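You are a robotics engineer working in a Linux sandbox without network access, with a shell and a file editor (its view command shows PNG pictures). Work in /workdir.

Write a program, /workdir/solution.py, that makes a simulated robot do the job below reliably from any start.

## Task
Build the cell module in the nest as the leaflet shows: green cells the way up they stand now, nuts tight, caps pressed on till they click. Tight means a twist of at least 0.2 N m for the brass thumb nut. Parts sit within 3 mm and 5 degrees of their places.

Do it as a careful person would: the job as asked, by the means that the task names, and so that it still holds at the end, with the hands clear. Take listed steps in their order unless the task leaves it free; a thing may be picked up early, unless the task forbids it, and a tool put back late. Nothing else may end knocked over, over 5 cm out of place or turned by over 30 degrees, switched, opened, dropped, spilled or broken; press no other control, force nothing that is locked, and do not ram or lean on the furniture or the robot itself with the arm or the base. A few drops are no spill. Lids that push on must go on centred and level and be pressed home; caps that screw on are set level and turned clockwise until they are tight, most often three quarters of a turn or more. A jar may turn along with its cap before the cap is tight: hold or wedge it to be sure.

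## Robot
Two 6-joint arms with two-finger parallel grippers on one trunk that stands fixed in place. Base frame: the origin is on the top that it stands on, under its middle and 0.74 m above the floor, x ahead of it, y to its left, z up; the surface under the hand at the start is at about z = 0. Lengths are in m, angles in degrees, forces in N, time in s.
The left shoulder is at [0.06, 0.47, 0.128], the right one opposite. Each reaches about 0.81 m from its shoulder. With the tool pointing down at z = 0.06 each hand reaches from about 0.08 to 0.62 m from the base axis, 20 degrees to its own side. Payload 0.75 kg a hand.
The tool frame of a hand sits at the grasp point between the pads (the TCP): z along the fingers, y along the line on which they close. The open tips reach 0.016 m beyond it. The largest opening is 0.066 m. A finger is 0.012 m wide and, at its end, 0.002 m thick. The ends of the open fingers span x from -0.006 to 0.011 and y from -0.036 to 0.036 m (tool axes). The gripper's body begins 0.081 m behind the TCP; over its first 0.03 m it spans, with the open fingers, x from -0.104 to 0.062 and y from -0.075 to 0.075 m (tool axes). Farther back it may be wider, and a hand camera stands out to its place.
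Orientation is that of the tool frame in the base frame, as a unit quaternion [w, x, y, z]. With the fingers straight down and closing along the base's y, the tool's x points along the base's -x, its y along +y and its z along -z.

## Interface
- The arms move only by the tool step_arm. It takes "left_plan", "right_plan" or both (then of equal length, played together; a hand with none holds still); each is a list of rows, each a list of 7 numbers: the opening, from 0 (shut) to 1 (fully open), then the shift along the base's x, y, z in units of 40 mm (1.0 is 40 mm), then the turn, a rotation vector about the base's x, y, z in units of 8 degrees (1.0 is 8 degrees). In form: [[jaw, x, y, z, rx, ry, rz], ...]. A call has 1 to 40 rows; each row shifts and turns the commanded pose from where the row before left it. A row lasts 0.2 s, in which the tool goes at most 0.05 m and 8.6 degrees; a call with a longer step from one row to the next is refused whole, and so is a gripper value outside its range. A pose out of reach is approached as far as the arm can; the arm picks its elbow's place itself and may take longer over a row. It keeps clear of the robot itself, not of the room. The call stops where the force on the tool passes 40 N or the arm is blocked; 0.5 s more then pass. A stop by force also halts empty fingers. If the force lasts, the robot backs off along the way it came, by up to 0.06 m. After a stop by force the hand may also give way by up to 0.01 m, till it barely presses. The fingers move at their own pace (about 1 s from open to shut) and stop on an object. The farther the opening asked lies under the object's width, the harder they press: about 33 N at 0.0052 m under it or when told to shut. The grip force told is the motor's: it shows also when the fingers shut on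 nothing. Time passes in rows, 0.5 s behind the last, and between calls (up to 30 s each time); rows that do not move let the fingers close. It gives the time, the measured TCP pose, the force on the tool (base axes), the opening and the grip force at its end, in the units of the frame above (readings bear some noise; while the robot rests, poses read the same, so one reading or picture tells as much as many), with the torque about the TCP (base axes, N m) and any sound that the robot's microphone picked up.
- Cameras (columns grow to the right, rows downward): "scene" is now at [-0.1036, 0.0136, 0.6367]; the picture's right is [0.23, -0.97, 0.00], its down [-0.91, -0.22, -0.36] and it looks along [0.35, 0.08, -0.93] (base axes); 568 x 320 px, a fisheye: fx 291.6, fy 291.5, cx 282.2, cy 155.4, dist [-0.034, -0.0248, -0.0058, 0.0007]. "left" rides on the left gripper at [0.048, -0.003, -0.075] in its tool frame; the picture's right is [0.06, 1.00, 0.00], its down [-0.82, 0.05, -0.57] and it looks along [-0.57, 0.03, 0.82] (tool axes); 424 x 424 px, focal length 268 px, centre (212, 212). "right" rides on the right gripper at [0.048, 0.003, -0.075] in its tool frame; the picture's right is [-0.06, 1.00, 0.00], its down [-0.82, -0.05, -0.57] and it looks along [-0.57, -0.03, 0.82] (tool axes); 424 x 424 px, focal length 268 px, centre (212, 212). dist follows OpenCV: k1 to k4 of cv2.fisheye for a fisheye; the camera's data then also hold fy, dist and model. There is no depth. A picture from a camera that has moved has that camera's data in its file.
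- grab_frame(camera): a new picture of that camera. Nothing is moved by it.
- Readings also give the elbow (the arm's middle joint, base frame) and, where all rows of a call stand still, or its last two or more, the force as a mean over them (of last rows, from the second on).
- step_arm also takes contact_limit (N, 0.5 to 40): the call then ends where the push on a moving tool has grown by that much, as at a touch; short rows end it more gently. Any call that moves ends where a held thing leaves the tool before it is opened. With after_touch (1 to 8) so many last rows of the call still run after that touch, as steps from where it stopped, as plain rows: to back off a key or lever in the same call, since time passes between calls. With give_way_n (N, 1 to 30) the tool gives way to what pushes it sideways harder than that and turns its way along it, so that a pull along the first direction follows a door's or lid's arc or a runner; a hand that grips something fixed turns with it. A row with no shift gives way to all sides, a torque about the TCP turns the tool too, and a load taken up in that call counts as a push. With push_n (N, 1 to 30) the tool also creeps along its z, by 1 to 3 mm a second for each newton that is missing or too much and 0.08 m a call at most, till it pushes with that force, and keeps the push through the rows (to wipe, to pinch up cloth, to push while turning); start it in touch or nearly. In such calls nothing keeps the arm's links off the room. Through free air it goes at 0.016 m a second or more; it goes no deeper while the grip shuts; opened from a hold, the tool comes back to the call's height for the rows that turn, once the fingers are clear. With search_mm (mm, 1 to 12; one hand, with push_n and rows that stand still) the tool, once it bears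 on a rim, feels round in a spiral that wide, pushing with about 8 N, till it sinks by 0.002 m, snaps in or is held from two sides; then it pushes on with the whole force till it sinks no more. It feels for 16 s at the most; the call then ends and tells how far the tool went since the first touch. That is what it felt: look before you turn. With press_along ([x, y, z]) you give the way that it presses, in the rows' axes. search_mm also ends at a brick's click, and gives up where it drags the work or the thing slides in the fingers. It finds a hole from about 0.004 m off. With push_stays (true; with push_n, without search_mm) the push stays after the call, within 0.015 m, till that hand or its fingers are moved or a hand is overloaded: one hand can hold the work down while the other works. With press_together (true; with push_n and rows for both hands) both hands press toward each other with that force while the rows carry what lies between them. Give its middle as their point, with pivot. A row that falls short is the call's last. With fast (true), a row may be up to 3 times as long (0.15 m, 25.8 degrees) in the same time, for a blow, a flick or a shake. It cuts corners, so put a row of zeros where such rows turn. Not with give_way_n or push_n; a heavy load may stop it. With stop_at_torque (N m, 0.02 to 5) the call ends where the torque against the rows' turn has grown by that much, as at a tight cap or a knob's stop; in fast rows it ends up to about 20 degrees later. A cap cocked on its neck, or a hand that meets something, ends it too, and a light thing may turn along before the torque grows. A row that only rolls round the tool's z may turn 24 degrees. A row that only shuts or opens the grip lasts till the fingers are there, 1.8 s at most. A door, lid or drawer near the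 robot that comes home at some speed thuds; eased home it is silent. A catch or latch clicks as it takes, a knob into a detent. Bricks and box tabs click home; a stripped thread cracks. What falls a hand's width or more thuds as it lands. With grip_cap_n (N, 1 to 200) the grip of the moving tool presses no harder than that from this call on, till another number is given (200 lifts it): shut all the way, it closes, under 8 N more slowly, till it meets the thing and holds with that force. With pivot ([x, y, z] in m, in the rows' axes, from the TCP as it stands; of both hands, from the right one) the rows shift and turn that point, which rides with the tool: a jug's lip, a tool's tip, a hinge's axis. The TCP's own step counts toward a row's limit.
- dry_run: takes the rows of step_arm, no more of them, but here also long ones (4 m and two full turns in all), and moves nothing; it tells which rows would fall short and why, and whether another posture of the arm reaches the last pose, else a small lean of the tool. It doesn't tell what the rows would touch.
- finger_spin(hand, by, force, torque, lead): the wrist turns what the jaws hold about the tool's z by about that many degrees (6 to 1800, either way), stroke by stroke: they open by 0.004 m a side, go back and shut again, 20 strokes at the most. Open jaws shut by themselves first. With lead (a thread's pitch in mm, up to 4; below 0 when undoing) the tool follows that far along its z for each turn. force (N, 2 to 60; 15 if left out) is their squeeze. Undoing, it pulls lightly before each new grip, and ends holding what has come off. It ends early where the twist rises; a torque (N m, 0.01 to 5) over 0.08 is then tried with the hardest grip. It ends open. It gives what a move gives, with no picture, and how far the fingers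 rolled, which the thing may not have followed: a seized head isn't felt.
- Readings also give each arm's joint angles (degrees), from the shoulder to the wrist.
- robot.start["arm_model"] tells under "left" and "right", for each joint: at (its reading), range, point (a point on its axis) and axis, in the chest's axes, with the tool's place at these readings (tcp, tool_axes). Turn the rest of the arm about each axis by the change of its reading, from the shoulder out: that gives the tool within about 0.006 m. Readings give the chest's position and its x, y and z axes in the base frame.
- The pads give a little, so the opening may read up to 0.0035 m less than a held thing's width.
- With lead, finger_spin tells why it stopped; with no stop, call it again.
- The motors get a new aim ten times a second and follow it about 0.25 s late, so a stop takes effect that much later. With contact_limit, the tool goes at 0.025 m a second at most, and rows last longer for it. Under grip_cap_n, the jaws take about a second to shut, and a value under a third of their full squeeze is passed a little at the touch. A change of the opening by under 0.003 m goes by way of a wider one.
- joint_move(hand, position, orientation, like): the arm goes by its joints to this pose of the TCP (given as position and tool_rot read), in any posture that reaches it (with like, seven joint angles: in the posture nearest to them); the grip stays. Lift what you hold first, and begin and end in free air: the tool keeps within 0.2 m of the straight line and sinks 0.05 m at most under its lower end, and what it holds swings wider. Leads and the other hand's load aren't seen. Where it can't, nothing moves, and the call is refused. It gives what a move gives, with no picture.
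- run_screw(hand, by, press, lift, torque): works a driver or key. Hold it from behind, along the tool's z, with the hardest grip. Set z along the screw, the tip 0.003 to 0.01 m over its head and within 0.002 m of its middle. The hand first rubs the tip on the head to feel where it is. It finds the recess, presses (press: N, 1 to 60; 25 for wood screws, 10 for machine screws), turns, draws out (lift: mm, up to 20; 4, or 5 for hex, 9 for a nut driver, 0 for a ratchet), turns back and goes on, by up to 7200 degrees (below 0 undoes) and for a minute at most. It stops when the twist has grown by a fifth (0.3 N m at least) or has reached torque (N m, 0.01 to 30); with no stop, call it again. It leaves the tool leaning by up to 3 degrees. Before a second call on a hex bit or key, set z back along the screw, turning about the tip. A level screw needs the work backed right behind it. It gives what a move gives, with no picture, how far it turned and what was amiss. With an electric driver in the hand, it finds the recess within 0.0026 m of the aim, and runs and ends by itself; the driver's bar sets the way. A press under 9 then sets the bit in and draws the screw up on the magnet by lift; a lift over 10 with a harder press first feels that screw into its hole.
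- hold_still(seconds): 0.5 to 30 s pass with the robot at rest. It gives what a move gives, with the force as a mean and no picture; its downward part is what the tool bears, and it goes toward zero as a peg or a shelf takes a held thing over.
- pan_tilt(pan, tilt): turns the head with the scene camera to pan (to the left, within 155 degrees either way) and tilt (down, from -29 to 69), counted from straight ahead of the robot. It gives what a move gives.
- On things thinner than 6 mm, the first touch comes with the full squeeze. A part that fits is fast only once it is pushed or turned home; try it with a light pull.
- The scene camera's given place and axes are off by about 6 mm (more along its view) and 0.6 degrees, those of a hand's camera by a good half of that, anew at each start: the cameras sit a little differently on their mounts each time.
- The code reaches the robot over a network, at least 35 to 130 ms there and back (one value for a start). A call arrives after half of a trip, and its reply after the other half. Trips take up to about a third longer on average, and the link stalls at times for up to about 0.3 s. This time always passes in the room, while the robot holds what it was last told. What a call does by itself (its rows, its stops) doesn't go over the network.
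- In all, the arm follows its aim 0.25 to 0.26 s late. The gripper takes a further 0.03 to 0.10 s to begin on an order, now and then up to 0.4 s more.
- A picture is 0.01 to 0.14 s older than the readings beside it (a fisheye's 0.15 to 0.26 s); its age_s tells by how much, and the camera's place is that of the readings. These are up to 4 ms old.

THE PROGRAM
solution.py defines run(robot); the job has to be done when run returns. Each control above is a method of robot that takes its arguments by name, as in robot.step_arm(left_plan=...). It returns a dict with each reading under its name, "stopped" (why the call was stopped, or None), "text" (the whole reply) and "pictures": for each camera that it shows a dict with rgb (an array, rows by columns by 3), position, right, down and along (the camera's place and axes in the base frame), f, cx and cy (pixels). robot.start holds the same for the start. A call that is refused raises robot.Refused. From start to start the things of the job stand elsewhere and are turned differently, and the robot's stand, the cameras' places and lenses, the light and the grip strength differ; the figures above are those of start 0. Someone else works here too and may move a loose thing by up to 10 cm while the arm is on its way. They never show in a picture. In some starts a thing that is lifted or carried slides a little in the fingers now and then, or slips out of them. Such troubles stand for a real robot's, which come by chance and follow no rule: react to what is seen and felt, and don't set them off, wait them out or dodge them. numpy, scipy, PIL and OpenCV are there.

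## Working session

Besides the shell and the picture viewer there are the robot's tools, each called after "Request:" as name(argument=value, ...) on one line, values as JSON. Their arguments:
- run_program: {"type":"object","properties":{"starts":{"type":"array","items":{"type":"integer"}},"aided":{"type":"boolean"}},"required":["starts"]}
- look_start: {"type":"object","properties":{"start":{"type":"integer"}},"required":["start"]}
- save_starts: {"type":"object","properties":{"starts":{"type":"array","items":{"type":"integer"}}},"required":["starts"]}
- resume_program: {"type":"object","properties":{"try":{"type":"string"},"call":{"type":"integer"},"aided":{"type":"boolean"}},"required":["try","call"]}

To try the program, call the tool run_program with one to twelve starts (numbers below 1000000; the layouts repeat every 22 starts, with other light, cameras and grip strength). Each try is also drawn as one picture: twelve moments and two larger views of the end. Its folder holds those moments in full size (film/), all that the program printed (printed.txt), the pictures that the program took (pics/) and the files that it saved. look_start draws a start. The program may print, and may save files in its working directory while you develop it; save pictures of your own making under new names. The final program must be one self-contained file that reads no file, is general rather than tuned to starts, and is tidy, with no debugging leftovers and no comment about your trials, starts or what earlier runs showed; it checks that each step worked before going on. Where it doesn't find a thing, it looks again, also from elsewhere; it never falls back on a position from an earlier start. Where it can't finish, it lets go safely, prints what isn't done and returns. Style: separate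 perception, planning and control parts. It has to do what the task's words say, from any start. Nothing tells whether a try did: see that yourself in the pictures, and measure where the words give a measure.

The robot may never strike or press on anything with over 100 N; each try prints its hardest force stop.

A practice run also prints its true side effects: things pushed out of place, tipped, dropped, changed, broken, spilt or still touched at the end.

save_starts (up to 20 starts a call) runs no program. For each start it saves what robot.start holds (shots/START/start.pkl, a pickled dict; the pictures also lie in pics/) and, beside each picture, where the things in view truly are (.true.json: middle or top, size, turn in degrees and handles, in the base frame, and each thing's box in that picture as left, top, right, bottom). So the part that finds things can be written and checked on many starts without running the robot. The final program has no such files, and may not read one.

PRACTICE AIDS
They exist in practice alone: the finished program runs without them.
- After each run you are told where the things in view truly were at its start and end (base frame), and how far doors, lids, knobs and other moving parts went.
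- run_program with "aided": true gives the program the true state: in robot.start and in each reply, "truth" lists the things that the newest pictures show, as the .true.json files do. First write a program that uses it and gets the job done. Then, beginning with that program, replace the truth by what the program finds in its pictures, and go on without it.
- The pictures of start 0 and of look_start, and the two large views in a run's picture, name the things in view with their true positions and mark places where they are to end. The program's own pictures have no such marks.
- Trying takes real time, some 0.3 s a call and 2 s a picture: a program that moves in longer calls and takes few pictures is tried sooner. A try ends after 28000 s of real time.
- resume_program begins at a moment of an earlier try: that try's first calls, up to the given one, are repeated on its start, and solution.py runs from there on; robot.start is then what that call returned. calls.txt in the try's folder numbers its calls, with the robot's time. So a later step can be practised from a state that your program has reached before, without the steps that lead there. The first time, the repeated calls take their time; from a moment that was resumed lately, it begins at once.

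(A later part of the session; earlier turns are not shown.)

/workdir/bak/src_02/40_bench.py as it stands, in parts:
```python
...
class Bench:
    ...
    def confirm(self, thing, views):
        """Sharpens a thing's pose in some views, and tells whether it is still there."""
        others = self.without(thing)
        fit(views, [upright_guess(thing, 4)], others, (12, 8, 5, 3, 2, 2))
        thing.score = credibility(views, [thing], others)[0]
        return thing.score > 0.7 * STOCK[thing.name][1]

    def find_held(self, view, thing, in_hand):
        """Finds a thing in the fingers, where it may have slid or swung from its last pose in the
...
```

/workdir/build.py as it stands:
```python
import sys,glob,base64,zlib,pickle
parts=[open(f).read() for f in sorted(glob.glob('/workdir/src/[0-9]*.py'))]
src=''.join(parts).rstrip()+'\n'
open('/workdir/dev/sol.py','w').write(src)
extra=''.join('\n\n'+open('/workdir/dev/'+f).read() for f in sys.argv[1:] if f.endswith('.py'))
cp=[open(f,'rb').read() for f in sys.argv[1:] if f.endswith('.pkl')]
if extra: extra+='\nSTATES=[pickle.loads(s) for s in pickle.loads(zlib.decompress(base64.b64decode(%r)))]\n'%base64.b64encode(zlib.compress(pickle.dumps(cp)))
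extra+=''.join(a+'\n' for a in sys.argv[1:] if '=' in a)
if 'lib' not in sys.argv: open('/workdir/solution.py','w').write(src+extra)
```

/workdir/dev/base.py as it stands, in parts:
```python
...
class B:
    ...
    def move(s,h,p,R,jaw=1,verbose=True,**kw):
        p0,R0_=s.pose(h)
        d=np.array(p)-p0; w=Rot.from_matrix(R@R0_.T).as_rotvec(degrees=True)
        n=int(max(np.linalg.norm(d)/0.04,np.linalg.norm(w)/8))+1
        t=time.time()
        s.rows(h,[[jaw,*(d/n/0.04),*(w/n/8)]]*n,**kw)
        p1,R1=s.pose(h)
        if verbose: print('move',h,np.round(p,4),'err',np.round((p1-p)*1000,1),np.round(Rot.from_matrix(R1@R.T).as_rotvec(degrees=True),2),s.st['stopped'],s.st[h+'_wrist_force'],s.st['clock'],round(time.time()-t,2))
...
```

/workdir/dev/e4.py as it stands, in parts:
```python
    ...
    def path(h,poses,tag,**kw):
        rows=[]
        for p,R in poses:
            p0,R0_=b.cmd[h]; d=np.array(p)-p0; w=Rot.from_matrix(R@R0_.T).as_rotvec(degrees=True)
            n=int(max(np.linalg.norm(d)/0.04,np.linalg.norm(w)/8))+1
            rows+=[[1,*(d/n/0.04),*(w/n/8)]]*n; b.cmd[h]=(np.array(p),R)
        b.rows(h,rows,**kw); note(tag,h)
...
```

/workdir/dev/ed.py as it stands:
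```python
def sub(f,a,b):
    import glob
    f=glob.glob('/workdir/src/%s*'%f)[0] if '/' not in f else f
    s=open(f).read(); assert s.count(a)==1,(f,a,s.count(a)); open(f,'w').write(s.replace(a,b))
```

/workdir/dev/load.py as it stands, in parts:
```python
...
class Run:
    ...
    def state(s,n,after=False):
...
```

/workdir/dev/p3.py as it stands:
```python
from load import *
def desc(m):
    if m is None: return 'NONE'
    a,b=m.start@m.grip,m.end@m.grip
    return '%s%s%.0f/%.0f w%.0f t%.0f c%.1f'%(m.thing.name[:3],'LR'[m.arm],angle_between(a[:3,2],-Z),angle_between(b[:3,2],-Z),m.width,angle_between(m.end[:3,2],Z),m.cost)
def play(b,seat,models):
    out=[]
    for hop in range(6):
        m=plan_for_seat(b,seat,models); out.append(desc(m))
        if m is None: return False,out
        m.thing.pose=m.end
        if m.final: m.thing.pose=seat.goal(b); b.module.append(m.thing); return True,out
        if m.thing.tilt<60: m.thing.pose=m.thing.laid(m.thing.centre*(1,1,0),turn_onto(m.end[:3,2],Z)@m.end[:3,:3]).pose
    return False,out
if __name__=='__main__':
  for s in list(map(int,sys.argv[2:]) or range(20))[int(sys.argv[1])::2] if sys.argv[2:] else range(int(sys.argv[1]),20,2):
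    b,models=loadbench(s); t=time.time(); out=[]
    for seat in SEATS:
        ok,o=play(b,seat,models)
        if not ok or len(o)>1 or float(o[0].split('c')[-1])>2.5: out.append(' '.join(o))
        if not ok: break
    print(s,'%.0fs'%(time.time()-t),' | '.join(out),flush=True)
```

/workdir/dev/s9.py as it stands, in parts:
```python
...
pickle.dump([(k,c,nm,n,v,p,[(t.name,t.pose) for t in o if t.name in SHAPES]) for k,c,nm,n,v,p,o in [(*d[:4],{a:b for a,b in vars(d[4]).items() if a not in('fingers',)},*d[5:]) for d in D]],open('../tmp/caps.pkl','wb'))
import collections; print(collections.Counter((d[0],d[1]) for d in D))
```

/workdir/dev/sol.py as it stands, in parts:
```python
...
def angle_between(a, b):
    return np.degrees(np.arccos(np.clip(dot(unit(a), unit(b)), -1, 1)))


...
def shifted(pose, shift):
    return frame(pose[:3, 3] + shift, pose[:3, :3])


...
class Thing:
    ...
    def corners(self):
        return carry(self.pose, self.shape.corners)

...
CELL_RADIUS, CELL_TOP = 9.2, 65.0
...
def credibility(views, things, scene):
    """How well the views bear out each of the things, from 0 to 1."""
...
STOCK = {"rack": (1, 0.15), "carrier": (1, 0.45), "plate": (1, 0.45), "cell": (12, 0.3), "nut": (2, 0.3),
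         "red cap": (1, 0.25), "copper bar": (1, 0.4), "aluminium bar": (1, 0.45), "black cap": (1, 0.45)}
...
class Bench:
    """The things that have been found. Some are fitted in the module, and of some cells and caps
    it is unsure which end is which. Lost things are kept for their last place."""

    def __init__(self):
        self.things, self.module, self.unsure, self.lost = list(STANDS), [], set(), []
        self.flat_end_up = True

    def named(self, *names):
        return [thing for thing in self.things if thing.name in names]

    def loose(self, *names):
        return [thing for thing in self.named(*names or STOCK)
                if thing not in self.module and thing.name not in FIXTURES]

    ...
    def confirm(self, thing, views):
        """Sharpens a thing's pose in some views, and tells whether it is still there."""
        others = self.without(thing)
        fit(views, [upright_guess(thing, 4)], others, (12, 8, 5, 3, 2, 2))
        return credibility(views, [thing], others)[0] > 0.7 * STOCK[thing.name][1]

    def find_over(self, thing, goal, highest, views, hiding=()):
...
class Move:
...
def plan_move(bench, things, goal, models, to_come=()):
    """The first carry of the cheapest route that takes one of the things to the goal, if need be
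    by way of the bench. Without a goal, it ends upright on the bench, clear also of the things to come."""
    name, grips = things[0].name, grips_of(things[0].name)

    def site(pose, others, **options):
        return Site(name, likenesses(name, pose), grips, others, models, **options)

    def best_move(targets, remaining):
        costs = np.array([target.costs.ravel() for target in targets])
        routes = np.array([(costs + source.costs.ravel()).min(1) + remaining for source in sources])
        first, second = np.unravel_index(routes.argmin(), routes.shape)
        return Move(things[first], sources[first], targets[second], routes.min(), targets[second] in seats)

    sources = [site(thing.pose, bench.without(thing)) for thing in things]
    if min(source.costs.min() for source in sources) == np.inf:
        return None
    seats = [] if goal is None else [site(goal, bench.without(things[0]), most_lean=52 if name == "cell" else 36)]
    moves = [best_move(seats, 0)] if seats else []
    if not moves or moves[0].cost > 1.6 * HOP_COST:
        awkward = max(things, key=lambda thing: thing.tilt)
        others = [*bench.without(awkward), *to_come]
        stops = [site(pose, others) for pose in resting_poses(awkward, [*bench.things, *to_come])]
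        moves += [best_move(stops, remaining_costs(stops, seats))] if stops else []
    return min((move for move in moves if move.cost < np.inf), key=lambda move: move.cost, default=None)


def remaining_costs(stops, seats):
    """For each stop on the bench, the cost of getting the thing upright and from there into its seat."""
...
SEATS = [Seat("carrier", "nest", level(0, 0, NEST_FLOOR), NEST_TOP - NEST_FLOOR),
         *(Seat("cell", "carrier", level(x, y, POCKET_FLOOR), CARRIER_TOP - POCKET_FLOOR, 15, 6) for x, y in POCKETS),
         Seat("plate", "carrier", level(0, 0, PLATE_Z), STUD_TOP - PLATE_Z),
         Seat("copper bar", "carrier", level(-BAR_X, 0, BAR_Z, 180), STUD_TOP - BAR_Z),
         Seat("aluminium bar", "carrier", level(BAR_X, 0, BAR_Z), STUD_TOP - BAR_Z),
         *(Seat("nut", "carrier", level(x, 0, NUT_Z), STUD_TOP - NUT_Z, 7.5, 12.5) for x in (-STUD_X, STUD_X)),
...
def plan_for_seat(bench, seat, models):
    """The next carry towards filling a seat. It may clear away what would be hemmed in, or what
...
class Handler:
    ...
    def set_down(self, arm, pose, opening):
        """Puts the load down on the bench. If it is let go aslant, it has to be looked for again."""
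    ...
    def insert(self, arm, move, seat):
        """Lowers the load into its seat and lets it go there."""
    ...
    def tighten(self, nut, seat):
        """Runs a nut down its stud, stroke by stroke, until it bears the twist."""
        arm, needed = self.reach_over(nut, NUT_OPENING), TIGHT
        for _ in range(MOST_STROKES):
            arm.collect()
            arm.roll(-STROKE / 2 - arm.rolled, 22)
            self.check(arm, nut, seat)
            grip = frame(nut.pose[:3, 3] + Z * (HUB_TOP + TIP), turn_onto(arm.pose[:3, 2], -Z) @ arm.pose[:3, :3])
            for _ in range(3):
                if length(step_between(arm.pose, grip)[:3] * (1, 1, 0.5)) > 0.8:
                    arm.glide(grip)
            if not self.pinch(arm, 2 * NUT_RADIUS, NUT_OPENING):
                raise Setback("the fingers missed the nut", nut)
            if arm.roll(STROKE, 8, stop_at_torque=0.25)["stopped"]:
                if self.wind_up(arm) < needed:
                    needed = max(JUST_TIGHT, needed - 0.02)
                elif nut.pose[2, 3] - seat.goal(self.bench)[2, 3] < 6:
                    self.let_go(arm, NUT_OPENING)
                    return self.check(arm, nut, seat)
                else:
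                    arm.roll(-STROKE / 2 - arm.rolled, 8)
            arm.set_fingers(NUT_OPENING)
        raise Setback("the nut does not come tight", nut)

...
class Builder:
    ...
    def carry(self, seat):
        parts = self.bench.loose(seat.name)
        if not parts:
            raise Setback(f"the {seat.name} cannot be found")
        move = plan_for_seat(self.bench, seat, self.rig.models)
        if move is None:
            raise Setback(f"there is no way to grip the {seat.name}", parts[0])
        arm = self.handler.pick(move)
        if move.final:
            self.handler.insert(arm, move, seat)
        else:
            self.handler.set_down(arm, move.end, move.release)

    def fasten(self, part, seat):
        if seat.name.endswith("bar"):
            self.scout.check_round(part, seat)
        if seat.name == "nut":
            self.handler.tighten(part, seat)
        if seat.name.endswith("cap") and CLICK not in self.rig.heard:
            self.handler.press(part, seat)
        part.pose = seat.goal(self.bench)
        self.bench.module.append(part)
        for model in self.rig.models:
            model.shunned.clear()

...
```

```bash
cd /workdir && awk -F'[][]' '$2>=108 && $2<=116' runs/028_start40/log.txt | sed 's/  */ /g' | cut -c1-250; echo ...; awk -F'[][]' '$2>=338 && $2<=362' runs/028_start40/log.txt | sed 's/  */ /g' | cut -c1-250; echo ....; grep -E "PLAN|SETBACK|ENDS" runs/028_start40/log.txt | awk -F'[][]' '$2>=360 && $2<=720' | sed 's/  */ /g' | cut -c1-200;  awk -F'[][]' '$2>=618 && $2<=634' runs/028_start40/log.txt | sed 's/  */ /g' | cut -c1-250
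```

```text
[108] confirm cell True 0.76 [-0.05 0.46 0.32 -0.17 0. 0.29]
[108] ENDS cell [0. 0.] [0. 0.] unsure [351.6 249.4 9.8] [ 70.4 69. -69.9]
[111] confirm cell True 0.78 [ 0.68 -0.45 1.22 0.05 -0. -0.74]
[111] ENDS cell [0. 0.23] [0. 1.] [352.2 249. 11. ] [ 71. 68.7 -70.4]
[114] confirm cell False 0.02 [-0.04 -0.61 -0.18 0.31 -1.42 -0.35]
[114] SETBACK the cell is not where it was
[114] FORGET cell [256.1 517.9 9.1] [ 122.4 13.3 -119.2]
[114] CHECKPOINT 1 cell t=0 cpu 73
...
[340] over cell 0.81 [ 0.03 0.29 1.72 -0.29 -0.05 -0. ] side 0.6 up 1.7 ptp 0.1 slack [-0.08 0.53 1.37]
[340] CHECKPOINT 10 cell t=0 cpu 120
[340] CHECKPOINT 11 cell t=0 cpu 120
[340] PLAN cell left cost 8.92 via [116. 57. 0.] [ 0. 0. 165.] [260.4 521.5 9.1] [-6.3 89.5 6.4] lean 37 52 grip [-6.4 0. 67.1] [ 0. 127.5 0. ] open 32 32
[342] confirm cell True 0.84 [-0.11 0.68 -0.74 0.05 -0.38 -0.42]
[347] shut 17.1 [3.1 0.1 4.3]
[348] set_down [116. 57. 0.] [ 0. 0. 165.]
[349] >> step_arm stopped in row 1 (left hand): the held thing left the tool; the commanded p
[349] SETBACK the cell slipped out of the fingers
[349] FORGET cell [263.1 522.2 54.1] [-6. 88.8 5.7]
[349] CHECKPOINT 11 cell t=511 cpu 125
[360] found cell 0.72 [266.2 525.1 8.9] [-3.4 90. 3.4] tilt 90
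[362] confirm cell True 0.81 [ 1.68 0.39 0.51 0.02 -0.28 -0.25]
[362] ENDS cell [0. 0.14] [0. 1.] [267.9 525.4 9.4] [-3.2 89.7 3.2]
[362] PLAN cell left cost 8.95 via [116. 57. 0.] [ 0. 0. -165.] [267.9 525.4 9.4] [-3.2 89.7 3.2] lean 37 52 grip [-6.4 0. 67.1] [ 0. 127.5 0. ] open 32 32
....
[362] ENDS cell [0. 0.14] [0. 1.] [267.9 525.4 9.4] [-3.2 89.7 3.2]
[362] PLAN cell left cost 8.95 via [116. 57. 0.] [ 0. 0. -165.] [267.9 525.4 9.4] [-3.2 89.7 3.2] lean 37 52 grip [-6.4 0. 67.1] [ 0. 127.5 0. ] open 32 32
[378] PLAN cell left cost 0.50 final [115.9 56.9 0. ] [ -0. 0. -90.] lean 0 0 grip [ 2.5 0. 69. ] [ 0. 180. 0.] open 32 32
[398] PLAN cell left cost 12.14 via [121. 10. 8.9] [ 35.2 84.9 -35.2] [352.2 249. 11. ] [ 71. 68.7 -70.4] lean 0 0 grip [-10. 0. 14.5] [ 0. 90. 0.] open 32 32
[414] PLAN cell right cost 9.60 via [ 62.5 -89.8 8.9] [127.1 -0.3 127.1] [120.9 10.3 8.8] [101.2 -42.2 100.2] lean 1 0 grip [10. 0. 56.5] [ 0. -90. 0.] open 32 32
[431] PLAN cell right cost 9.67 via [ 239.5 -100.5 8.9] [ 0. -90. -0.] [ 62.6 -90.3 8.1] [-127.1 -0.1 -127.4] lean 0 0 grip [10. 0. 56.5] [ 0. -90. 0.] open 32 32
[447] PLAN cell right cost 9.61 via [ 66. -86.4 8.9] [127.2 -0.2 127.2] [ 239.9 -100.5 7.9] [ -0.1 -89.8 -0.1] lean 0 0 grip [10. 0. 56.5] [ 0. -90. 0.] open 32 32
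[463] PLAN cell right cost 9.67 via [ 243. -100.6 8.9] [ -0.2 -90. -0.2] [ 66.4 -86.9 8. ] [127. -0.2 127.3] lean 0 0 grip [10. 0. 56.5] [ 0. -90. 0.] open 32 32
[479] PLAN cell right cost 9.61 via [ 69.5 -82.7 8.9] [127. -0.6 127. ] [ 243.1 -102. 7.9] [ -0.4 -89.8 -0.4] lean 0 0 grip [10. 0. 56.5] [ 0. -90. 0.] open 32 32
[495] PLAN cell right cost 9.67 via [ 243. -100.6 8.9] [ -0.1 -90. -0.1] [ 70.2 -83.2 8.1] [127.1 -0.1 127.3] lean 0 0 grip [10. 0. 56.5] [ 0. -90. 0.] open 32 32
[511] PLAN cell right cost 9.61 via [ 69.5 -82.8 8.9] [127.1 -0.4 127.1] [ 243.1 -100.5 7.8] [ -0.3 -89.7 -0.3] lean 0 0 grip [10. 0. 56.5] [ 0. -90. 0.] open 32 32
[527] PLAN cell right cost 9.67 via [ 243. -100.7 8.9] [ -0.3 -90. -0.3] [ 69.1 -83.2 8.1] [126.8 -0.4 127.3] lean 0 0 grip [10. 0. 56.5] [ 0. -90. 0.] open 32 32
[543] PLAN cell right cost 9.61 via [ 69.5 -82.8 8.9] [127.1 -0.3 127.1] [ 242.1 -100.5 7.9] [ -0.2 -89.9 -0.2] lean 0 0 grip [10. 0. 56.5] [ 0. -90. 0.] open 32 32
[559] PLAN cell right cost 9.67 via [ 243. -100.5 8.9] [ 0. -90. -0.] [ 68.6 -83.5 7.9] [-127.1 -0.1 -127.4] lean 0 0 grip [10. 0. 56.5] [ 0. -90. 0.] open 32 32
[575] PLAN cell right cost 9.61 via [ 69.5 -83. 8.9] [127.3 0. 127.3] [243.5 -99.6 7.9] [ 0.2 -90.1 0.2] lean 0 0 grip [10. 0. 56.5] [ 0. -90. 0.] open 32 32
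[591] PLAN cell right cost 9.67 via [ 243. -100.5 8.9] [ 0. -90. -0.] [ 70.5 -83.2 7.9] [-127.3 -0. -127.3] lean 0 0 grip [10. 0. 56.5] [ 0. -90. 0.] open 32 32
[607] PLAN cell right cost 9.61 via [ 69.5 -83. 8.9] [127.3 0. 127.3] [242.5 -99.6 7.7] [ 0. -90.1 0. ] lean 0 0 grip [10. 0. 56.5] [ 0. -90. 0.] open 32 32
[623] PLAN cell right cost 9.67 via [ 243. -100.5 8.9] [ -0. -90. -0.] [ 69.5 -83.2 8. ] [127. -0.1 127.5] lean 0 0 grip [10. 0. 56.5] [ 0. -90. 0.] open 32 32
[631] SETBACK the cell slipped out of the fingers
[645] ENDS cell [0. 0.03] [0. 1.] [ 65.8 -81.8 8.2] [-1.7 88.6 1.8]
[645] PLAN cell right cost 3.55 final [ 65.8 -81.8 8.2] [-124.5 -2.4 -127.7] lean 44 45 grip [ 8.8 0. 64.3] [ 0. -135. 0.] open 32 32
[681] PLAN plate right cost 2.36 final [ 350.7 -184.4 0. ] [ -0. -0. -93.1] lean 20 20 grip [ 2.1 0. 20.6] [177.3 0. -31.3] open 66 66
[700] PLAN copper bar left cost 1.73 final [430.6 8.6 5.9] [ -2. 1.7 -72.7] lean 20 20 grip [-19.6 0. 29.9] [177.3 -0. 31.3] open 24 24
[618] bring [ 0.59 -0.44 13.08 0.18 -0.22 -0.05] [0.2 2. 4.1]
[619] bring [-0.11 -0.28 5.13 0.21 -0.22 -0.04] [0.8 2.1 4.1]
[620] bring [-0.23 -0.16 -0.13 0.25 -0.21 -0.03] [0.2 1.7 4.3]
[623] confirm cell True 0.78 [ 0.02 -0.21 -0.87 -0. -0.27 -0.05]
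[623] CHECKPOINT 12 cell t=0 cpu 212
[623] PLAN cell right cost 9.67 via [ 243. -100.5 8.9] [ -0. -90. -0.] [ 69.5 -83.2 8. ] [127. -0.1 127.5] lean 0 0 grip [10. 0. 56.5] [ 0. -90. 0.] open 32 32
[625] confirm cell True 0.79 [-0. 0.15 -0.07 -0. 0.15 0.03]
[630] shut 16.9 [-0.3 -5.9 3.1]
[631] SETBACK the cell slipped out of the fingers
[631] FORGET cell [ 68.3 -83.5 50.8] [-126.9 0.5 -127.4]
[631] CHECKPOINT 12 cell t=1007 cpu 217
```

```bash
cd /workdir && awk -F'[][]' '$2>=378 && $2<=440' runs/028_start57/log.txt | sed 's/  */ /g' | cut -c1-210
```

```text
[381] over plate 0.76 [-0.61 -0.06 1.49 -0.04 -0.15 -0.09] side 0.8 up 1.5 ptp 0.3 slack [-0.27 -0.94 2.06]
[381] CHECKPOINT 13 plate t=0 cpu 125
[381] CHECKPOINT 14 copper bar t=0 cpu 125
[381] PLAN copper bar left cost 1.94 final [458.7 163.9 3.8] [ -12. 10.1 -108.3] lean 3 10 grip [-13.1 0.3 31.7] [-137.6 105.6 12. ] open 24 24
[384] confirm copper bar True 0.81 [ 0.53 -0.14 -0.35 -0.39 0.77 -0.17]
[389] shut 9.1 [1.6 0.5 5.4]
[392] sight 0.66 moved [-0.52 -0.12 0.44 0.14 -1.11 -0.36] slack [-0.13 0.11 0.13] off [ 0.29 -0.48 59.86 0.09 1.09 0.27]
[393] bring [ 1.41 -0.93 32.79 0.18 -0.16 -0.01] [ 1.3 -1.8 4.5]
[394] sight 0.79 moved [ 0.15 -0.09 0. 0.01 -0.53 -0.31] slack [-0.14 0.08 0.13] off [ 1.59 -0.9 32.74 0.09 0.34 0.33]
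[395] bring [ 1.72 -0.31 24.88 0.18 -0.41 -0.43] [ 4.8 -7.5 1.5]
[396] bring [ 0.57 -0.68 23.3 -0.04 -0.17 -0.22] [ 5.2 -7.7 0.7]
[397] bring [ 0.55 -0.92 19.38 -0.12 -0.05 0.15] [ 0.5 -0.6 4.3]
[398] bring [ 3.19 -0.03 3.25 -0.4 -0.21 0.31] [ 3.4 -3.8 13. ]
[399] sight 0.73 moved [-3.21 -0.06 0.06 0.09 -7.55 -0.97] slack [ 0.2 -0.11 0.55] off [ 0.43 -0.86 4.05 -2. 7.17 1.08]
[402] over copper bar 0.77 [-0.1 -0.74 3.8 -4.4 -3.1 1.55] side 1.7 up 4.6 ptp 8.3 slack [-0.23 0.24 0.49]
[402] SETBACK the copper bar does not sit in its seat
[402] FORGET copper bar [270.8 147. 84.8] [-5.9 1. 91. ]
[402] CHECKPOINT 14 copper bar t=0 cpu 127
[411] over copper bar 0.80 [ 0.91 -0.86 4.35 -4.55 0.14 1.38] side 2.2 up 5.2 ptp 7.4 slack [0. 0. 0.]
[411] found copper bar 0.81 [271.8 146.9 85.3] [-3.5 3.7 90.8] tilt 5
[411] PLAN copper bar left cost 0.02 final [271.8 146.9 85.3] [-3.5 3.7 90.8] lean 5 0 grip [-15.5 0. 29. ] [180. -0. 0.] open 24 24
[413] confirm copper bar True 0.83 [-0.2 0.31 0.73 0.3 0.92 0.19]
[418] shut 8.9 [ 2.3 -3.8 5.3]
[421] sight 0.89 moved [-0.44 -0.22 0.98 0.13 -2.82 0.49] slack [-0.03 -0.01 1.41] off [-0.47 -0.48 63. -3.01 0.1 -0.31]
[422] bring [ 0.97 -0.18 29.7 0.03 -0.16 -0.07] [ 0.9 -1.1 5. ]
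[423] sight 0.87 moved [ 0.07 -0.02 0.15 0.02 0.13 0.1 ] slack [-0.17 0. 1.47] off [ 0.79 -0.18 29.63 0.11 -0.11 -0.18]
[424] bring [ 0.3 -0.86 24.82 0.26 0.04 -0.21] [ 1. -2. 4.1]
[425] bring [ 0.86 -0.81 23.06 -0.04 0.1 0.08] [ 3.2 -6.4 2. ]
[426] bring [ 1. -0.62 20.38 -0.13 -0.03 0.08] [ 5.3 -8.7 1.3]
[427] bring [ 1.39 -2.9 5.84 -0.74 -0.72 0.21] [-0.3 -0.8 14.6]
[428] sight 0.89 moved [ 2.9 -0.28 -7.21 0.07 5.69 -1. ] slack [-0.21 0. 1.46] off [ 1.06 -0.02 13.09 5.04 -0.73 1.17]
[430] bring [ 1.53 -1.3 27.9 0.51 -0.04 -0.02] [ 6.9 -11.9 0.7]
[431] sight 0.87 moved [-0.07 0.07 0.39 -0.13 -0.83 0.04] slack [-0.35 0. 1.84] off [ 1.35 -1.57 27.93 -0.44 -0.08 -0.02]
[432] bring [ 1.3 -0.68 22.62 -0.2 -0.22 0.06] [ 1. -0.3 4.2]
[433] bring [-0.87 -0.7 20.66 0.22 0.04 0.07] [-0.6 2. 1.3]
[434] bring [ 0.06 -0.44 19.99 -0.03 0.22 0.16] [ 5.1 -8.7 2. ]
[435] >> step_arm stopped in row 8 (left hand): the force on the tool changed by as much as w
[435] bring [ 0.89 1.38 7.82 -0.01 -0.13 -0.02] [-4.6 8.1 -3.7]
[436] bring [ 0.5 -0.5 5.15 0.25 0.13 -0.03] [-0.4 1.2 4.4]
[437] bring [ 0.55 -0.73 3.78 0.27 0.13 -0.07] [-0.6 -1. 4.8]
[438] bring [ 0.6 -1.16 2.8 0.11 0.05 -0.09] [0.2 0.1 5.8]
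[439] sight 0.90 moved [ 0.12 -0.4 0.08 -0.06 -0.72 -1.89] slack [-0.49 -0. 1.32] off [ 0.23 -0.85 2.16 -0.52 0.01 1.79]
```

```bash
cd /workdir/dev && sed -n 1,30p ../src/10_geometry.py && sed -n '/^class Thing/,/^def /p' ../src/20_shapes.py && cat load.py | head -80
```

```text
"""Builds the cell module in its nest with two arms.

The file has five parts: geometry, the shapes of the things, perception, planning, and control
with the job itself. Lengths are in millimetres and angles in degrees; only the calls to the
robot use metres. A pose is a 4 x 4 matrix.
"""
import copy
import functools
import itertools
import math

import cv2
import numpy as np
from scipy.linalg import block_diag
from scipy.spatial import ConvexHull
from scipy.spatial.transform import Rotation

# ======================================================================================
# Geometry
# ======================================================================================

X, Y, Z = np.eye(3)


def length(v):
    return np.sqrt(np.sum(np.square(v), axis=-1))


def unit(v):
    return v / np.maximum(length(v), 1e-9)[..., None]
class Thing:
    """A shape at a pose. Its origin is the middle of its underside."""

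    def __init__(self, name, shape, pose):
        self.name, self.shape, self.pose = name, shape, pose

    @property
    def centre(self):
        return carry(self.pose, self.shape.centre)

    @property
    def corners(self):
        return carry(self.pose, self.shape.corners)

    @property
    def tilt(self):
        return angle_between(self.pose[:3, 2], Z)

    @property
    def resting_axes(self):
        """The axes once the thing lies on the side of its hull that is most nearly down."""
        normals = self.shape.hull_normals @ self.pose[:3, :3].T
        return turn_onto(normals[normals[:, 2].argmin()], -Z) @ self.pose[:3, :3]

    def at(self, pose):
        return Thing(self.name, self.shape, pose)

    def laid(self, spot, axes):
        """The thing with these axes, its middle over a spot, and its lowest point as high as that."""
        lowest = (self.shape.corners @ axes[2]).min()
        return self.at(frame((spot - axes @ self.shape.centre) * (1, 1, 0) + Z * (spot[2] - lowest), axes))


NEST_FLOOR, NEST_TOP = 12.0, 22.0
CARRIER_LONG, CARRIER_WIDE, CARRIER_TOP, POCKET_FLOOR = 190.0, 58.0, 30.0, 4.0
STUD_X, STUD_SHOULDER, STUD_TOP = 84.0, 59.0, 85.0
PLATE_TOP, PIN_X, PIN_TOP = 10.0, 12.0, 17.0
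CELL_RADIUS, CELL_TOP = 9.2, 65.0
BAR_LONG, BAR_WIDE, BAR_TOP = 92.0, 22.0, 3.0
BAR_STUD_X, BAR_PIN_X, POST_X, POST_RADIUS, POST_FOOT, POST_TOP = 35.0, -37.0, -13.0, 5.0, 9.0, 21.0
NUT_RADIUS, NUT_TOP, HUB_RADIUS, HUB_TOP = 13.0, 14.2, 6.0, 4.4
CAP_RADIUS, CAP_SHOULDER, CAP_TOP = 9.0, 15.5, 17.8
POCKETS = [((k - 2.5) * 22.0 + row * 5.5, row * 12.5) for row in (1, -1) for k in range(6)]


def nest_shape():
from dbg import *
import glob
def records(path):
    out=[]
    with open(path+'/rec.pkl','rb') as f:
        while True:
            try: n,k,r=pickle.load(f)
            except EOFError: break
            if isinstance(r,dict):
                for p in r.get('pictures',{}).values(): p['rgb']=cv2.imdecode(np.frombuffer(p.pop('png'),np.uint8),1)
            out.append((n,k,r))
    return out
class Dummy: pass
def survey_dir(s): return glob.glob('/workdir/runs/00[89]_start%d'%s)[0]
def load(path):
    if isinstance(path,int): path=survey_dir(path)
    rec=records(path); d=Dummy(); d.start=rec[0][2]; rig=Rig(d); views=[]; truth=[]
    for n,k,r in rec:
        if not isinstance(r,dict): continue
        for t in r.get('truth') or []:
            truth=[u for u in truth if not(u['name']==t['name'] and ('green' not in t['name'] or np.hypot(*np.subtract(u['centre'],t['centre'])[:2])<0.008))]+[t]
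        if n=='grab_frame':
            c=k['camera']; p=r['pictures'][c]
            if c=='scene': v=View(p,rig.bodies())
            else: a=rig.arms[HANDS.index(c)]; v=View(p,rig.bodies(a),a.model,a.joints,a.opening)
            v.cam=c; v.rgb=p['rgb']; v.arm_joints={h:a.joints for h,a in zip(HANDS,rig.arms)}; views.append(v)
        elif 'clock' in r:
            for a in rig.arms: a.read(r)
    return rig,views,truth
def loadcal(s):
    rig,views,truth=load(s)
    fx,err=pickle.load(open('/workdir/tmp/cal%d.pkl'%s,'rb'))
    for h,a in zip(HANDS,rig.arms): a.model.errors=err[h]
    for v in views: v.update()
    return rig,views,truth,{k:make(k,p) for k,p in fx.items()}
def quickcal(rig,views,fx):
    things=list(fx.values()); rest=fx['rest']; alld=[]
    for hand,arm in zip(HANDS,rig.arms):
        hv=[v for v in views[:21] if v.cam==hand]
        order=[v for v in hv if len(v.edges_in_sight(edge_table([rest]),Obstacles([]))[1])>25]
        adjust(order,[sliding(rest,.1,.1)],[],(60,50,40,30,20,15,10,7,5,3),models=[arm.model]); alld+=order
    r=adjust(alld,[sliding(t,5,1) for t in things],things,(4,3,3,2,2),models=[a.model for a in rig.arms])
    for v in views: v.update()
    return r
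def onplane(v,o,a,b,ar,br,S=4,grid=10,g=0.6,lab=20):
    """picture on plane o+a*u+b*w, u in ar (to the right), w in br (downwards)"""
    n,m=int((ar[1]-ar[0])*S),int((br[1]-br[0])*S); o2=o+a*ar[0]+b*br[0]
    H=v.matrix@inverse(v.pose)[:3]@np.array([[*a/S,0],[*b/S,0],[*o2,1]]).T
    im=cv2.warpPerspective(bgr(v,g),H,(n,m),flags=cv2.INTER_CUBIC|cv2.WARP_INVERSE_MAP); ov=im.copy()
    for u in range(int(np.ceil(ar[0]/grid)*grid),int(ar[1]),grid):
        x=int(round((u-ar[0])*S)); cv2.line(ov,(x,0),(x,m),(0,255,255) if u else (0,0,255),1)
        if u%lab==0: cv2.putText(im,str(u),(x+1,m-3),0,.35,(0,0,255),1)
    for w in range(int(np.ceil(br[0]/grid)*grid),int(br[1]),grid):
        y=int(round((w-br[0])*S)); cv2.line(ov,(0,y),(n,y),(0,255,255) if w else (0,0,255),1)
        if w%lab==0: cv2.putText(im,str(w),(1,y-1),0,.35,(0,0,255),1)
    return cv2.addWeighted(im,.75,ov,.25,0)
def loadbench(s):
    th,err=pickle.load(open('/workdir/tmp/found%d.pkl'%s,'rb')); b=Bench(); b.things+=[make(n,p) for n,p in th]
    models=[ArmModel(h) for h in HANDS]
    for m,e in zip(models,err): m.errors=e
    return b,models
class Run:
    def __init__(s,name):
        s.dir='/workdir/runs/'+name; s.rec=[]
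        with open(s.dir+'/rec.pkl','rb') as f:
            while True:
                try: s.rec.append(pickle.load(f))
                except EOFError: break
        s.rec=[r for r in s.rec if isinstance(r[2],dict)]
        s.cps=sorted(int(os.path.basename(f)[2:-4]) for f in glob.glob(s.dir+'/cp*.pkl'))
        s.base=0 if 'pictures' in s.rec[0][2] and s.rec[0][2]['clock']<0.5 else s.cps[0]
    def state(s,n,after=False):
        k=min(c for c in s.cps if c>=n) if after else max([c for c in s.cps if c<=n],default=s.cps[0])
        st=pickle.load(open(s.dir+'/cp%d.pkl'%k,'rb')); d=Dummy()
        eye=dict(position=[0,0,0],right=[1,0,0],down=[0,1,0],along=[0,0,1])
        d.start={**[r[2] for r in s.rec[:n-s.base+1] if 'clock' in r[2]][-1],'pictures':{h:eye for h in HANDS}}
        b=Builder(d); th=[]
        for nm,dd in st['things']: t=make(nm,dd['pose']); vars(t).update(dd); th.append(t)
        b.bench.things+=th
        b.bench.module={i:th[k] for i,k in st['module'].items()} if isinstance(st['module'],dict) else [th[k] for k in st['module']]
```

```bash
cd /workdir/dev && cat > /tmp/e3.py <<'EOF'
import sys; sys.path.insert(0,'/workdir/dev')
from ed import sub
sub('10','import copy\n','import collections\nimport copy\n')
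sub('40','''        return credibility(views, [thing], others)[0] > 0.7 * STOCK[thing.name][1]
''','''        score = credibility(views, [thing], others)[0]
        thing.pose = shifted(thing.pose, Z * max(0, -thing.corners[:, 2].min()))
        return score > 0.7 * STOCK[thing.name][1]
''')
sub('40','''    it is unsure which end is which. Lost things are kept for their last place."""''','''    it is unsure which end is which. Lost things are kept for their last place. Hops counts, by
    name, how often things were put down on the bench since the last part was fitted."""''')
sub('40','''        self.flat_end_up = True
''','''        self.flat_end_up, self.hops = True, collections.Counter()
''')
sub('45','''    by way of the bench. Without a goal, it ends upright on the bench, clear also of the things to come."""''',
'''    by way of the bench. Without a goal, it ends upright on the bench, clear also of the things to
    come. Hops that leave a thing the same way up cost more each time, so that they come to an end."""''')
sub('45','''        moves += [best_move(stops, remaining_costs(stops, seats))] if stops else []
''','''        same_way_up = np.array([abs(angle_between(stop.poses[0, :3, 2], Z) - awkward.tilt) < 20 for stop in stops])
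        moves += [best_move(stops, remaining_costs(stops, seats) + 1.5 * bench.hops[name] * same_way_up)] if stops else []
''')
sub('70','''        else:
            self.handler.set_down(arm, move.end, move.release)
''','''        else:
            self.bench.hops[move.thing.name] += 1
            self.handler.set_down(arm, move.end, move.release)
''')
sub('70','''        self.bench.module.append(part)
''','''        self.bench.module.append(part)
        self.bench.hops.clear()
''')
sub('60','stop_at_torque=0.25','stop_at_torque=0.2')
sub('/workdir/dev/p3.py','''b.module.append(m.thing); return True,out
''','''b.module.append(m.thing); b.hops.clear(); return True,out
        b.hops[m.thing.name]+=1
''')
EOF
python /tmp/e3.py && cd .. && python build.py lib && cd dev && sed -n 80,100p load.py && cat > b2.py <<'EOF'
from p3 import *
R=Run('028_start40')
for n in (398,414,431,447):
    b=R.state(n)
    b=b[0] if isinstance(b,tuple) else b
    for hops in (0,1,2):
        b.bench.hops['cell']=hops
        print(n,hops,desc(plan_for_seat(b.bench,SEATS[12],b.rig.models)),end=' | ')
    t=b.bench.loose('cell')[0]; t.pose=shifted(t.pose, Z * max(0, -t.corners[:, 2].min())); b.bench.hops.clear()
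    print('lifted',desc(plan_for_seat(b.bench,SEATS[12],b.rig.models)))
EOF
python b2.py
```

```text
        b.bench.module={i:th[k] for i,k in st['module'].items()} if isinstance(st['module'],dict) else [th[k] for k in st['module']]
        for a,dd in zip(b.rig.arms,st['arms']): a.model.errors=dd['errors']; a.model.mount=dd['mount']
        return b
    def view(s,n,b=None):
        b=b or s.state(n); name,k,r=s.rec[n-s.base]; c=k['camera']; p=dict(r['pictures'][c])
        last=[r[2] for r in s.rec[:n-s.base+1] if 'clock' in r[2]][-1]
        for a in b.rig.arms: a.read(last)
        num=sum(1 for r in s.rec[:n-s.base+1] if r[0]=='grab_frame')
        files=sorted((f for f in glob.glob(s.dir+'/pics/*.png') if not os.path.basename(f).startswith('000')),key=lambda f:int(os.path.basename(f).split('_')[0]))
        p['rgb']=cv2.imread(files[num-1])[...,::-1]; assert c in files[num-1]
        if c=='scene': v=View(p,b.rig.bodies())
        else: a=b.rig.arms[HANDS.index(c)]; v=View(p,b.rig.bodies(a),a.model,a.joints,a.opening); v.arm=a
        v.cam=c; v.rgb=p['rgb']; return v
    def grabs(s): return [i+s.base for i,r in enumerate(s.rec) if r[0]=='grab_frame']
import os
def cheapview(d):
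    v=View.__new__(View); v.image=cv2.GaussianBlur(d['rgb'].astype(np.float32),(0,0),.7)/d['scale']; v.size=np.array([424,424]); v.valid=np.ones((424,424),bool)
    v.matrix=d['matrix']; v.pose=v.unsettled=d['pose']; v.eye=v.pose[:3,3]; v.tool=v.pose@inverse(d['mount']); v.tints={}; v.model=True; v.opening=d['opening']
    v.fingers=Thing('fingers',fingers_shape(round(v.opening)),v.tool); v.clear=v.valid&~v.silhouette([v.fingers],3); return v
def cheapbench(th):
    b=Bench(); b.things+=[make(*t) for t in th]; return b
398 0 celL0/0 w18 t90 c12.1 | 398 1 celL0/0 w18 t90 c13.6 | 398 2 celL0/0 w18 t90 c15.1 | lifted celL0/0 w18 t90 c12.1
414 0 celR1/0 w18 t90 c9.6 | 414 1 celR1/0 w18 t90 c11.1 | 414 2 celR1/0 w18 t90 c12.6 | lifted celR53/37 w18 t0 c4.2
431 0 celR0/0 w18 t90 c9.7 | 431 1 celR0/0 w18 t90 c11.2 | 431 2 celR0/0 w18 t90 c12.7 | lifted celR45/45 w18 t0 c3.6
447 0 celR0/0 w18 t90 c9.6 | 447 1 celR0/0 w18 t90 c11.1 | 447 2 celR0/0 w18 t90 c12.6 | lifted celR45/45 w18 t0 c3.6
```

```bash
cd /workdir/dev && cat > /tmp/e4.py <<'EOF'
import sys; sys.path.insert(0,'/workdir/dev')
from ed import sub
sub('45','''        return [(z * Z, Y, 2 * CELL_RADIUS, beyond, cost)
                for z, beyond, cost in ((56, 9, 0), (59, 6, 0.5), (45, 6, 2), (33, 6, 2), (12, 6, 3), (33, 3, 5))]''',
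'''        return [(z * Z, Y, 2 * CELL_RADIUS, beyond, cost) for z, beyond, cost in
                ((56, 9, 0), (59, 6, 0.5), (59, 4, 3), (45, 6, 2), (33, 6, 2), (12, 6, 3), (33, 3, 5))]''')
EOF
python /tmp/e4.py && cd .. && python build.py lib && cd dev && python b2.py && cd .. && python build.py trace.py MAXCALLS=1300
```

```text
398 0 celL0/0 w18 t90 c12.1 | 398 1 celL0/0 w18 t90 c13.6 | 398 2 celL0/0 w18 t90 c15.1 | lifted celL0/0 w18 t90 c12.1
414 0 celR46/45 w18 t0 c6.2 | 414 1 celR46/45 w18 t0 c6.2 | 414 2 celR46/45 w18 t0 c6.2 | lifted celR53/37 w18 t0 c4.2
431 0 celR45/45 w18 t0 c6.1 | 431 1 celR45/45 w18 t0 c6.1 | 431 2 celR45/45 w18 t0 c6.1 | lifted celR45/45 w18 t0 c3.6
447 0 celR45/45 w18 t0 c6.1 | 447 1 celR45/45 w18 t0 c6.1 | 447 2 celR45/45 w18 t0 c6.1 | lifted celR45/45 w18 t0 c3.6
```

Request:
run_program(starts=[22,25,49,54,62])

```text
start 22: the program ran to its end; ended at 1066 s after 659 calls; force stops 0; side effects: none; picture: runs/029_start22/film.png
truly, at the start (base frame, m): black cell carrier middle [0.093, -0.21, 0.042], turned 77.0 degrees; green battery cell middle [0.562, 0.168, 0.033], turned 51.0 degrees; green battery cell middle [0.473, 0.251, 0.033], turned 120.0 degrees; green battery cell middle [0.124, 0.194, 0.033], turned 103.0 degrees; green battery cell middle [0.46, 0.194, 0.033], turned -31.0 degrees; green battery cell middle [0.254, 0.252, 0.033], turned 150.0 degrees; green battery cell middle [0.294, 0.361, 0.033], turned 69.0 degrees; green battery cell middle [0.506, 0.172, 0.033], turned 167.0 degrees; green battery cell middle [0.177, 0.201, 0.033], turned -159.0 degrees; green battery cell middle [0.112, 0.243, 0.033], turned -80.0 degrees; green battery cell middle [0.279, 0.412, 0.033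], turned 82.0 degrees; green battery cell middle [0.212, -0.04, 0.033], turned 7.0 degrees; green battery cell middle [0.138, 0.095, 0.033], turned 58.0 degrees; black top plate middle [0.398, -0.355, 0.009], turned 76.0 degrees; aluminium busbar middle [0.341, -0.331, 0.016], turned 6.0 degrees; copper busbar middle [0.387, 0.039, 0.022], turned 94.0 degrees
truly, at the end (base frame, m): black cell carrier middle [0.275, -0.05, 0.054], turned -90.0 degrees; green battery cell middle [0.287, -0.022, 0.049], turned 91.0 degrees; green battery cell middle [0.263, 0.011, 0.049], turned 11.0 degrees; green battery cell middle [0.263, -0.055, 0.049], turned 118.0 degrees; green battery cell middle [0.263, -0.011, 0.049], turned 39.0 degrees; green battery cell middle [0.263, -0.033, 0.049], turned -83.0 degrees; green battery cell middle [0.288, -0.066, 0.049], turned 37.0 degrees; green battery cell middle [0.288, 0.0, 0.049], turned 23.0 degrees; green battery cell middle [0.287, -0.044, 0.049], turned 59.0 degrees; black top plate middle [0.275, -0.049, 0.08], turned 90.0 degrees; aluminium busbar middle [0.274, -0.098, 0.092], turned -90.0 degrees; copper busbar middle [0.275, -0.001, 0.092], turned 90.0 degrees; brass thumb nut middle [0.275, -0.134, 0.092], turned -131.0 degrees; red terminal cap middle [0.274, -0.085, 0.099], turned 123.0 degrees; brass thumb nut middle [0.275, 0.034, 0.092], turned 136.0 degrees; black terminal cap middle [0.275, -0.014, 0.099], turned -159.0 degrees
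The module is built.

start 25: the program ran to its end; ended at 1156 s after 805 calls; force stops 0; side effects: none; picture: runs/029_start25/film.png
truly, at the start (base frame, m): black cell carrier middle [0.312, -0.268, 0.042], turned -87.0 degrees; green battery cell middle [0.143, 0.09, 0.033], turned -117.0 degrees; green battery cell middle [0.456, 0.247, 0.033], turned 112.0 degrees; green battery cell middle [0.113, 0.235, 0.033], turned -32.0 degrees; green battery cell middle [0.161, -0.005, 0.033], turned -54.0 degrees; green battery cell middle [0.152, 0.25, 0.033], turned -168.0 degrees; green battery cell middle [0.21, 0.127, 0.033], turned 86.0 degrees; green battery cell middle [0.335, 0.234, 0.038], turned -37.0 degrees; green battery cell middle [0.433, 0.175, 0.033], turned 6.0 degrees; green battery cell middle [0.185, 0.211, 0.033], turned 96.0 degrees; green battery cell middle [0.365, 0.408, 0.033], turned -129.0 degrees; green battery cell middle [0.225, 0.347, 0.033], turned -153.0 degrees; green battery cell middle [0.488, 0.01, 0.033], turned 96.0 degrees; black top plate middle [0.193, -0.173, 0.009], turned 110.0 degrees; aluminium busbar middle [0.344, 0.095, 0.022], turned 74.0 degrees; copper busbar middle [0.388, -0.1, 0.017], turned 84.0 degrees
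truly, at the end (base frame, m): black cell carrier middle [0.275, -0.001, 0.054], turned -90.0 degrees; green battery cell middle [0.288, -0.039, 0.049], turned -117.0 degrees; green battery cell middle [0.288, 0.005, 0.049], turned 80.0 degrees; green battery cell middle [0.263, 0.016, 0.049], turned -15.0 degrees; green battery cell middle [0.288, -0.018, 0.049], turned -59.0 degrees; green battery cell middle [0.263, 0.038, 0.049], turned 174.0 degrees; green battery cell middle [0.263, -0.006, 0.049], turned 89.0 degrees; green battery cell middle [0.288, 0.027, 0.049], turned -50.0 degrees; green battery cell middle [0.263, 0.06, 0.049], turned -116.0 degrees; green battery cell middle [0.263, -0.028, 0.049], turned 77.0 degrees; green battery cell middle [0.288, 0.049, 0.049], turned -177.0 degrees; green battery cell middle [0.287, -0.062, 0.049], turned 165.0 degrees; black top plate middle [0.275, -0.001, 0.08], turned 90.0 degrees; aluminium busbar middle [0.275, -0.049, 0.092], turned -90.0 degrees; copper busbar middle [0.275, 0.048, 0.092], turned 91.0 degrees; brass thumb nut middle [0.274, -0.085, 0.092], turned 119.0 degrees
The module is built.

start 49: the program ran to its end; ended at 722 s after 466 calls; force stops 0; side effects: none; picture: runs/029_start49/film.png
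truly, at the start (base frame, m): black cell carrier middle [0.112, -0.245, 0.042], turned -6.0 degrees; green battery cell middle [0.163, -0.067, 0.033], turned -161.0 degrees; green battery cell middle [0.078, 0.093, 0.033], turned -24.0 degrees; green battery cell middle [0.202, 0.383, 0.033], turned 102.0 degrees; green battery cell middle [0.279, 0.339, 0.033], turned -16.0 degrees; green battery cell middle [0.391, 0.19, 0.033], turned 14.0 degrees; green battery cell middle [0.406, 0.104, 0.033], turned -89.0 degrees; green battery cell middle [0.415, 0.263, 0.033], turned 15.0 degrees; green battery cell middle [0.434, 0.166, 0.033], turned 33.0 degrees; green battery cell middle [0.142, 0.34, 0.033], turned 72.0 degrees; green battery cell middle [0.035, 0.288, 0.033], turned -21.0 degrees; green battery cell middle [0.159, 0.086, 0.033], turned 150.0 degrees; green battery cell middle [0.127, 0.135, 0.033], turned 65.0 degrees; black top plate middle [0.278, -0.376, 0.009], turned -86.0 degrees; aluminium busbar middle [0.313, -0.314, 0.018], turned 123.0 degrees; copper busbar middle [0.438, -0.026, 0.011], turned -85.0 degrees
truly, at the end (base frame, m): black cell carrier middle [0.225, -0.05, 0.054], turned 90.0 degrees; green battery cell middle [0.237, -0.001, 0.049], turned -118.0 degrees; green battery cell middle [0.237, -0.045, 0.049], turned -45.0 degrees; green battery cell middle [0.238, -0.022, 0.049], turned 28.0 degrees; green battery cell middle [0.213, -0.012, 0.049], turned -65.0 degrees; green battery cell middle [0.213, -0.056, 0.049], turned -11.0 degrees; green battery cell middle [0.237, -0.089, 0.049], turned -120.0 degrees; green battery cell middle [0.213, 0.01, 0.049], turned -120.0 degrees; green battery cell middle [0.237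, -0.111, 0.049], turned 5.0 degrees; green battery cell middle [0.213, -0.078, 0.049], turned 25.0 degrees; green battery cell middle [0.212, -0.034, 0.049], turned -8.0 degrees; green battery cell middle [0.237, -0.067, 0.049], turned 155.0 degrees; green battery cell middle [0.212, -0.1, 0.049], turned -107.0 degrees; black top plate middle [0.199, -0.436, 0.009], turned -89.0 degrees; aluminium busbar middle [0.081, -0.158, 0.011], turned -135.0 degrees; copper busbar middle [0.438, -0.026, 0.011], turned -85.0 degrees
Not fitted: plate, copper bar, aluminium bar, nut, nut, black cap, red cap. Last trouble: the arm fell short.

start 54: the program ran to its end; ended at 1142 s after 709 calls; force stops 0; side effects: none; picture: runs/029_start54/film.png
truly, at the start (base frame, m): black cell carrier middle [0.107, -0.285, 0.042], turned -101.0 degrees; green battery cell middle [0.314, 0.348, 0.009], turned 28.0 degrees; green battery cell middle [0.151, 0.118, 0.033], turned 62.0 degrees; green battery cell middle [0.384, 0.053, 0.033], turned 153.0 degrees; green battery cell middle [0.418, 0.196, 0.033], turned -95.0 degrees; green battery cell middle [0.103, 0.053, 0.033], turned 58.0 degrees; green battery cell middle [0.522, 0.164, 0.033], turned 4.0 degrees; green battery cell middle [0.209, -0.002, 0.033], turned 127.0 degrees; green battery cell middle [0.159, 0.184, 0.033], turned 28.0 degrees; green battery cell middle [0.229, 0.334, 0.033], turned -50.0 degrees; green battery cell middle [0.348, -0.013, 0.033], turned 63.0 degrees; green battery cell middle [0.502, 0.208, 0.033], turned -44.0 degrees; green battery cell middle [0.506, -0.075, 0.033], turned 16.0 degrees; black top plate middle [0.344, -0.339, 0.009], turned -19.0 degrees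; aluminium busbar middle [0.291, -0.294, 0.021], turned 131.0 degrees; copper busbar middle [0.403, -0.065, 0.021], turned -26.0 degrees
truly, at the end (base frame, m): black cell carrier middle [0.275, -0.1, 0.054], turned -90.0 degrees; green battery cell middle [0.263, -0.15, 0.049], turned 153.0 degrees; green battery cell middle [0.287, -0.116, 0.049], turned 66.0 degrees; green battery cell middle [0.287, -0.161, 0.049], turned 175.0 degrees; green battery cell middle [0.263, -0.105, 0.049], turned -174.0 degrees; green battery cell middle [0.263, -0.062, 0.049], turned -42.0 degrees; green battery cell middle [0.263, -0.127, 0.049], turned -15.0 degrees; green battery cell middle [0.287, -0.095, 0.049], turned 81.0 degrees; green battery cell middle [0.263, -0.04, 0.049], turned -84.0 degrees; green battery cell middle [0.287, -0.139, 0.049], turned 51.0 degrees; black top plate middle [0.275, -0.1, 0.08], turned 90.0 degrees; aluminium busbar middle [0.275, -0.149, 0.092], turned -90.0 degrees; copper busbar middle [0.275, -0.051, 0.092], turned 90.0 degrees; brass thumb nut middle [0.275, -0.184, 0.092], turned -57.0 degrees; red terminal cap middle [0.275, -0.136, 0.099], turned 42.0 degrees; brass thumb nut middle [0.275, -0.016, 0.092], turned -152.0 degrees
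The module is built.

start 62: the program ran to its end; ended at 1162 s after 747 calls; force stops 0; side effects: none; picture: runs/029_start62/film.png
truly, at the start (base frame, m): black cell carrier middle [0.245, -0.17, 0.042], turned -101.0 degrees; green battery cell middle [0.346, 0.478, 0.033], turned -157.0 degrees; green battery cell middle [0.485, 0.152, 0.033], turned -111.0 degrees; green battery cell middle [0.489, 0.212, 0.033], turned 112.0 degrees; green battery cell middle [0.52, 0.382, 0.033], turned -96.0 degrees; green battery cell middle [0.136, 0.311, 0.033], turned 101.0 degrees; green battery cell middle [0.236, 0.463, 0.033], turned 128.0 degrees; green battery cell middle [0.059, 0.271, 0.033], turned -98.0 degrees; green battery cell middle [0.213, 0.197, 0.033], turned -115.0 degrees; green battery cell middle [0.207, 0.269, 0.033], turned -145.0 degrees; green battery cell middle [0.226, 0.512, 0.009], turned 103.0 degrees; green battery cell middle [0.351, 0.216, 0.009], turned 178.0 degrees; green battery cell middle [0.377, 0.292, 0.038], turned -9.0 degrees; black top plate middle [0.349, -0.185, 0.009], turned -93.0 degrees; aluminium busbar middle [0.453, 0.322, 0.011], turned -112.0 degrees; copper busbar middle [0.43, 0.007, 0.017], turned -73.0 degrees
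truly, at the end (base frame, m): black cell carrier middle [0.275, 0.099, 0.054], turned 90.0 degrees; green battery cell middle [0.288, 0.149, 0.049], turned 147.0 degrees; green battery cell middle [0.262, 0.094, 0.049], turned -138.0 degrees; green battery cell middle [0.288, 0.105, 0.049], turned -141.0 degrees; green battery cell middle [0.288, 0.06, 0.049], turned 111.0 degrees; green battery cell middle [0.288, 0.127, 0.049], turned 69.0 degrees; green battery cell middle [0.287, 0.083, 0.049], turned -72.0 degrees; green battery cell middle [0.287, 0.039, 0.049], turned 172.0 degrees; green battery cell middle [0.263, 0.071, 0.049], turned -30.0 degrees; green battery cell middle [0.262, 0.05, 0.049], turned -12.0 degrees; green battery cell middle [0.264, 0.116, 0.049], turned -98.0 degrees; black top plate middle [0.275, 0.099, 0.08], turned -90.0 degrees; aluminium busbar middle [0.274, 0.051, 0.092], turned -90.0 degrees; copper busbar middle [0.276, 0.148, 0.092], turned 90.0 degrees; brass thumb nut middle [0.275, 0.015, 0.092], turned 164.0 degrees; red terminal cap middle [0.275, 0.064, 0.099], turned 167.0 degrees
The module is built.
```

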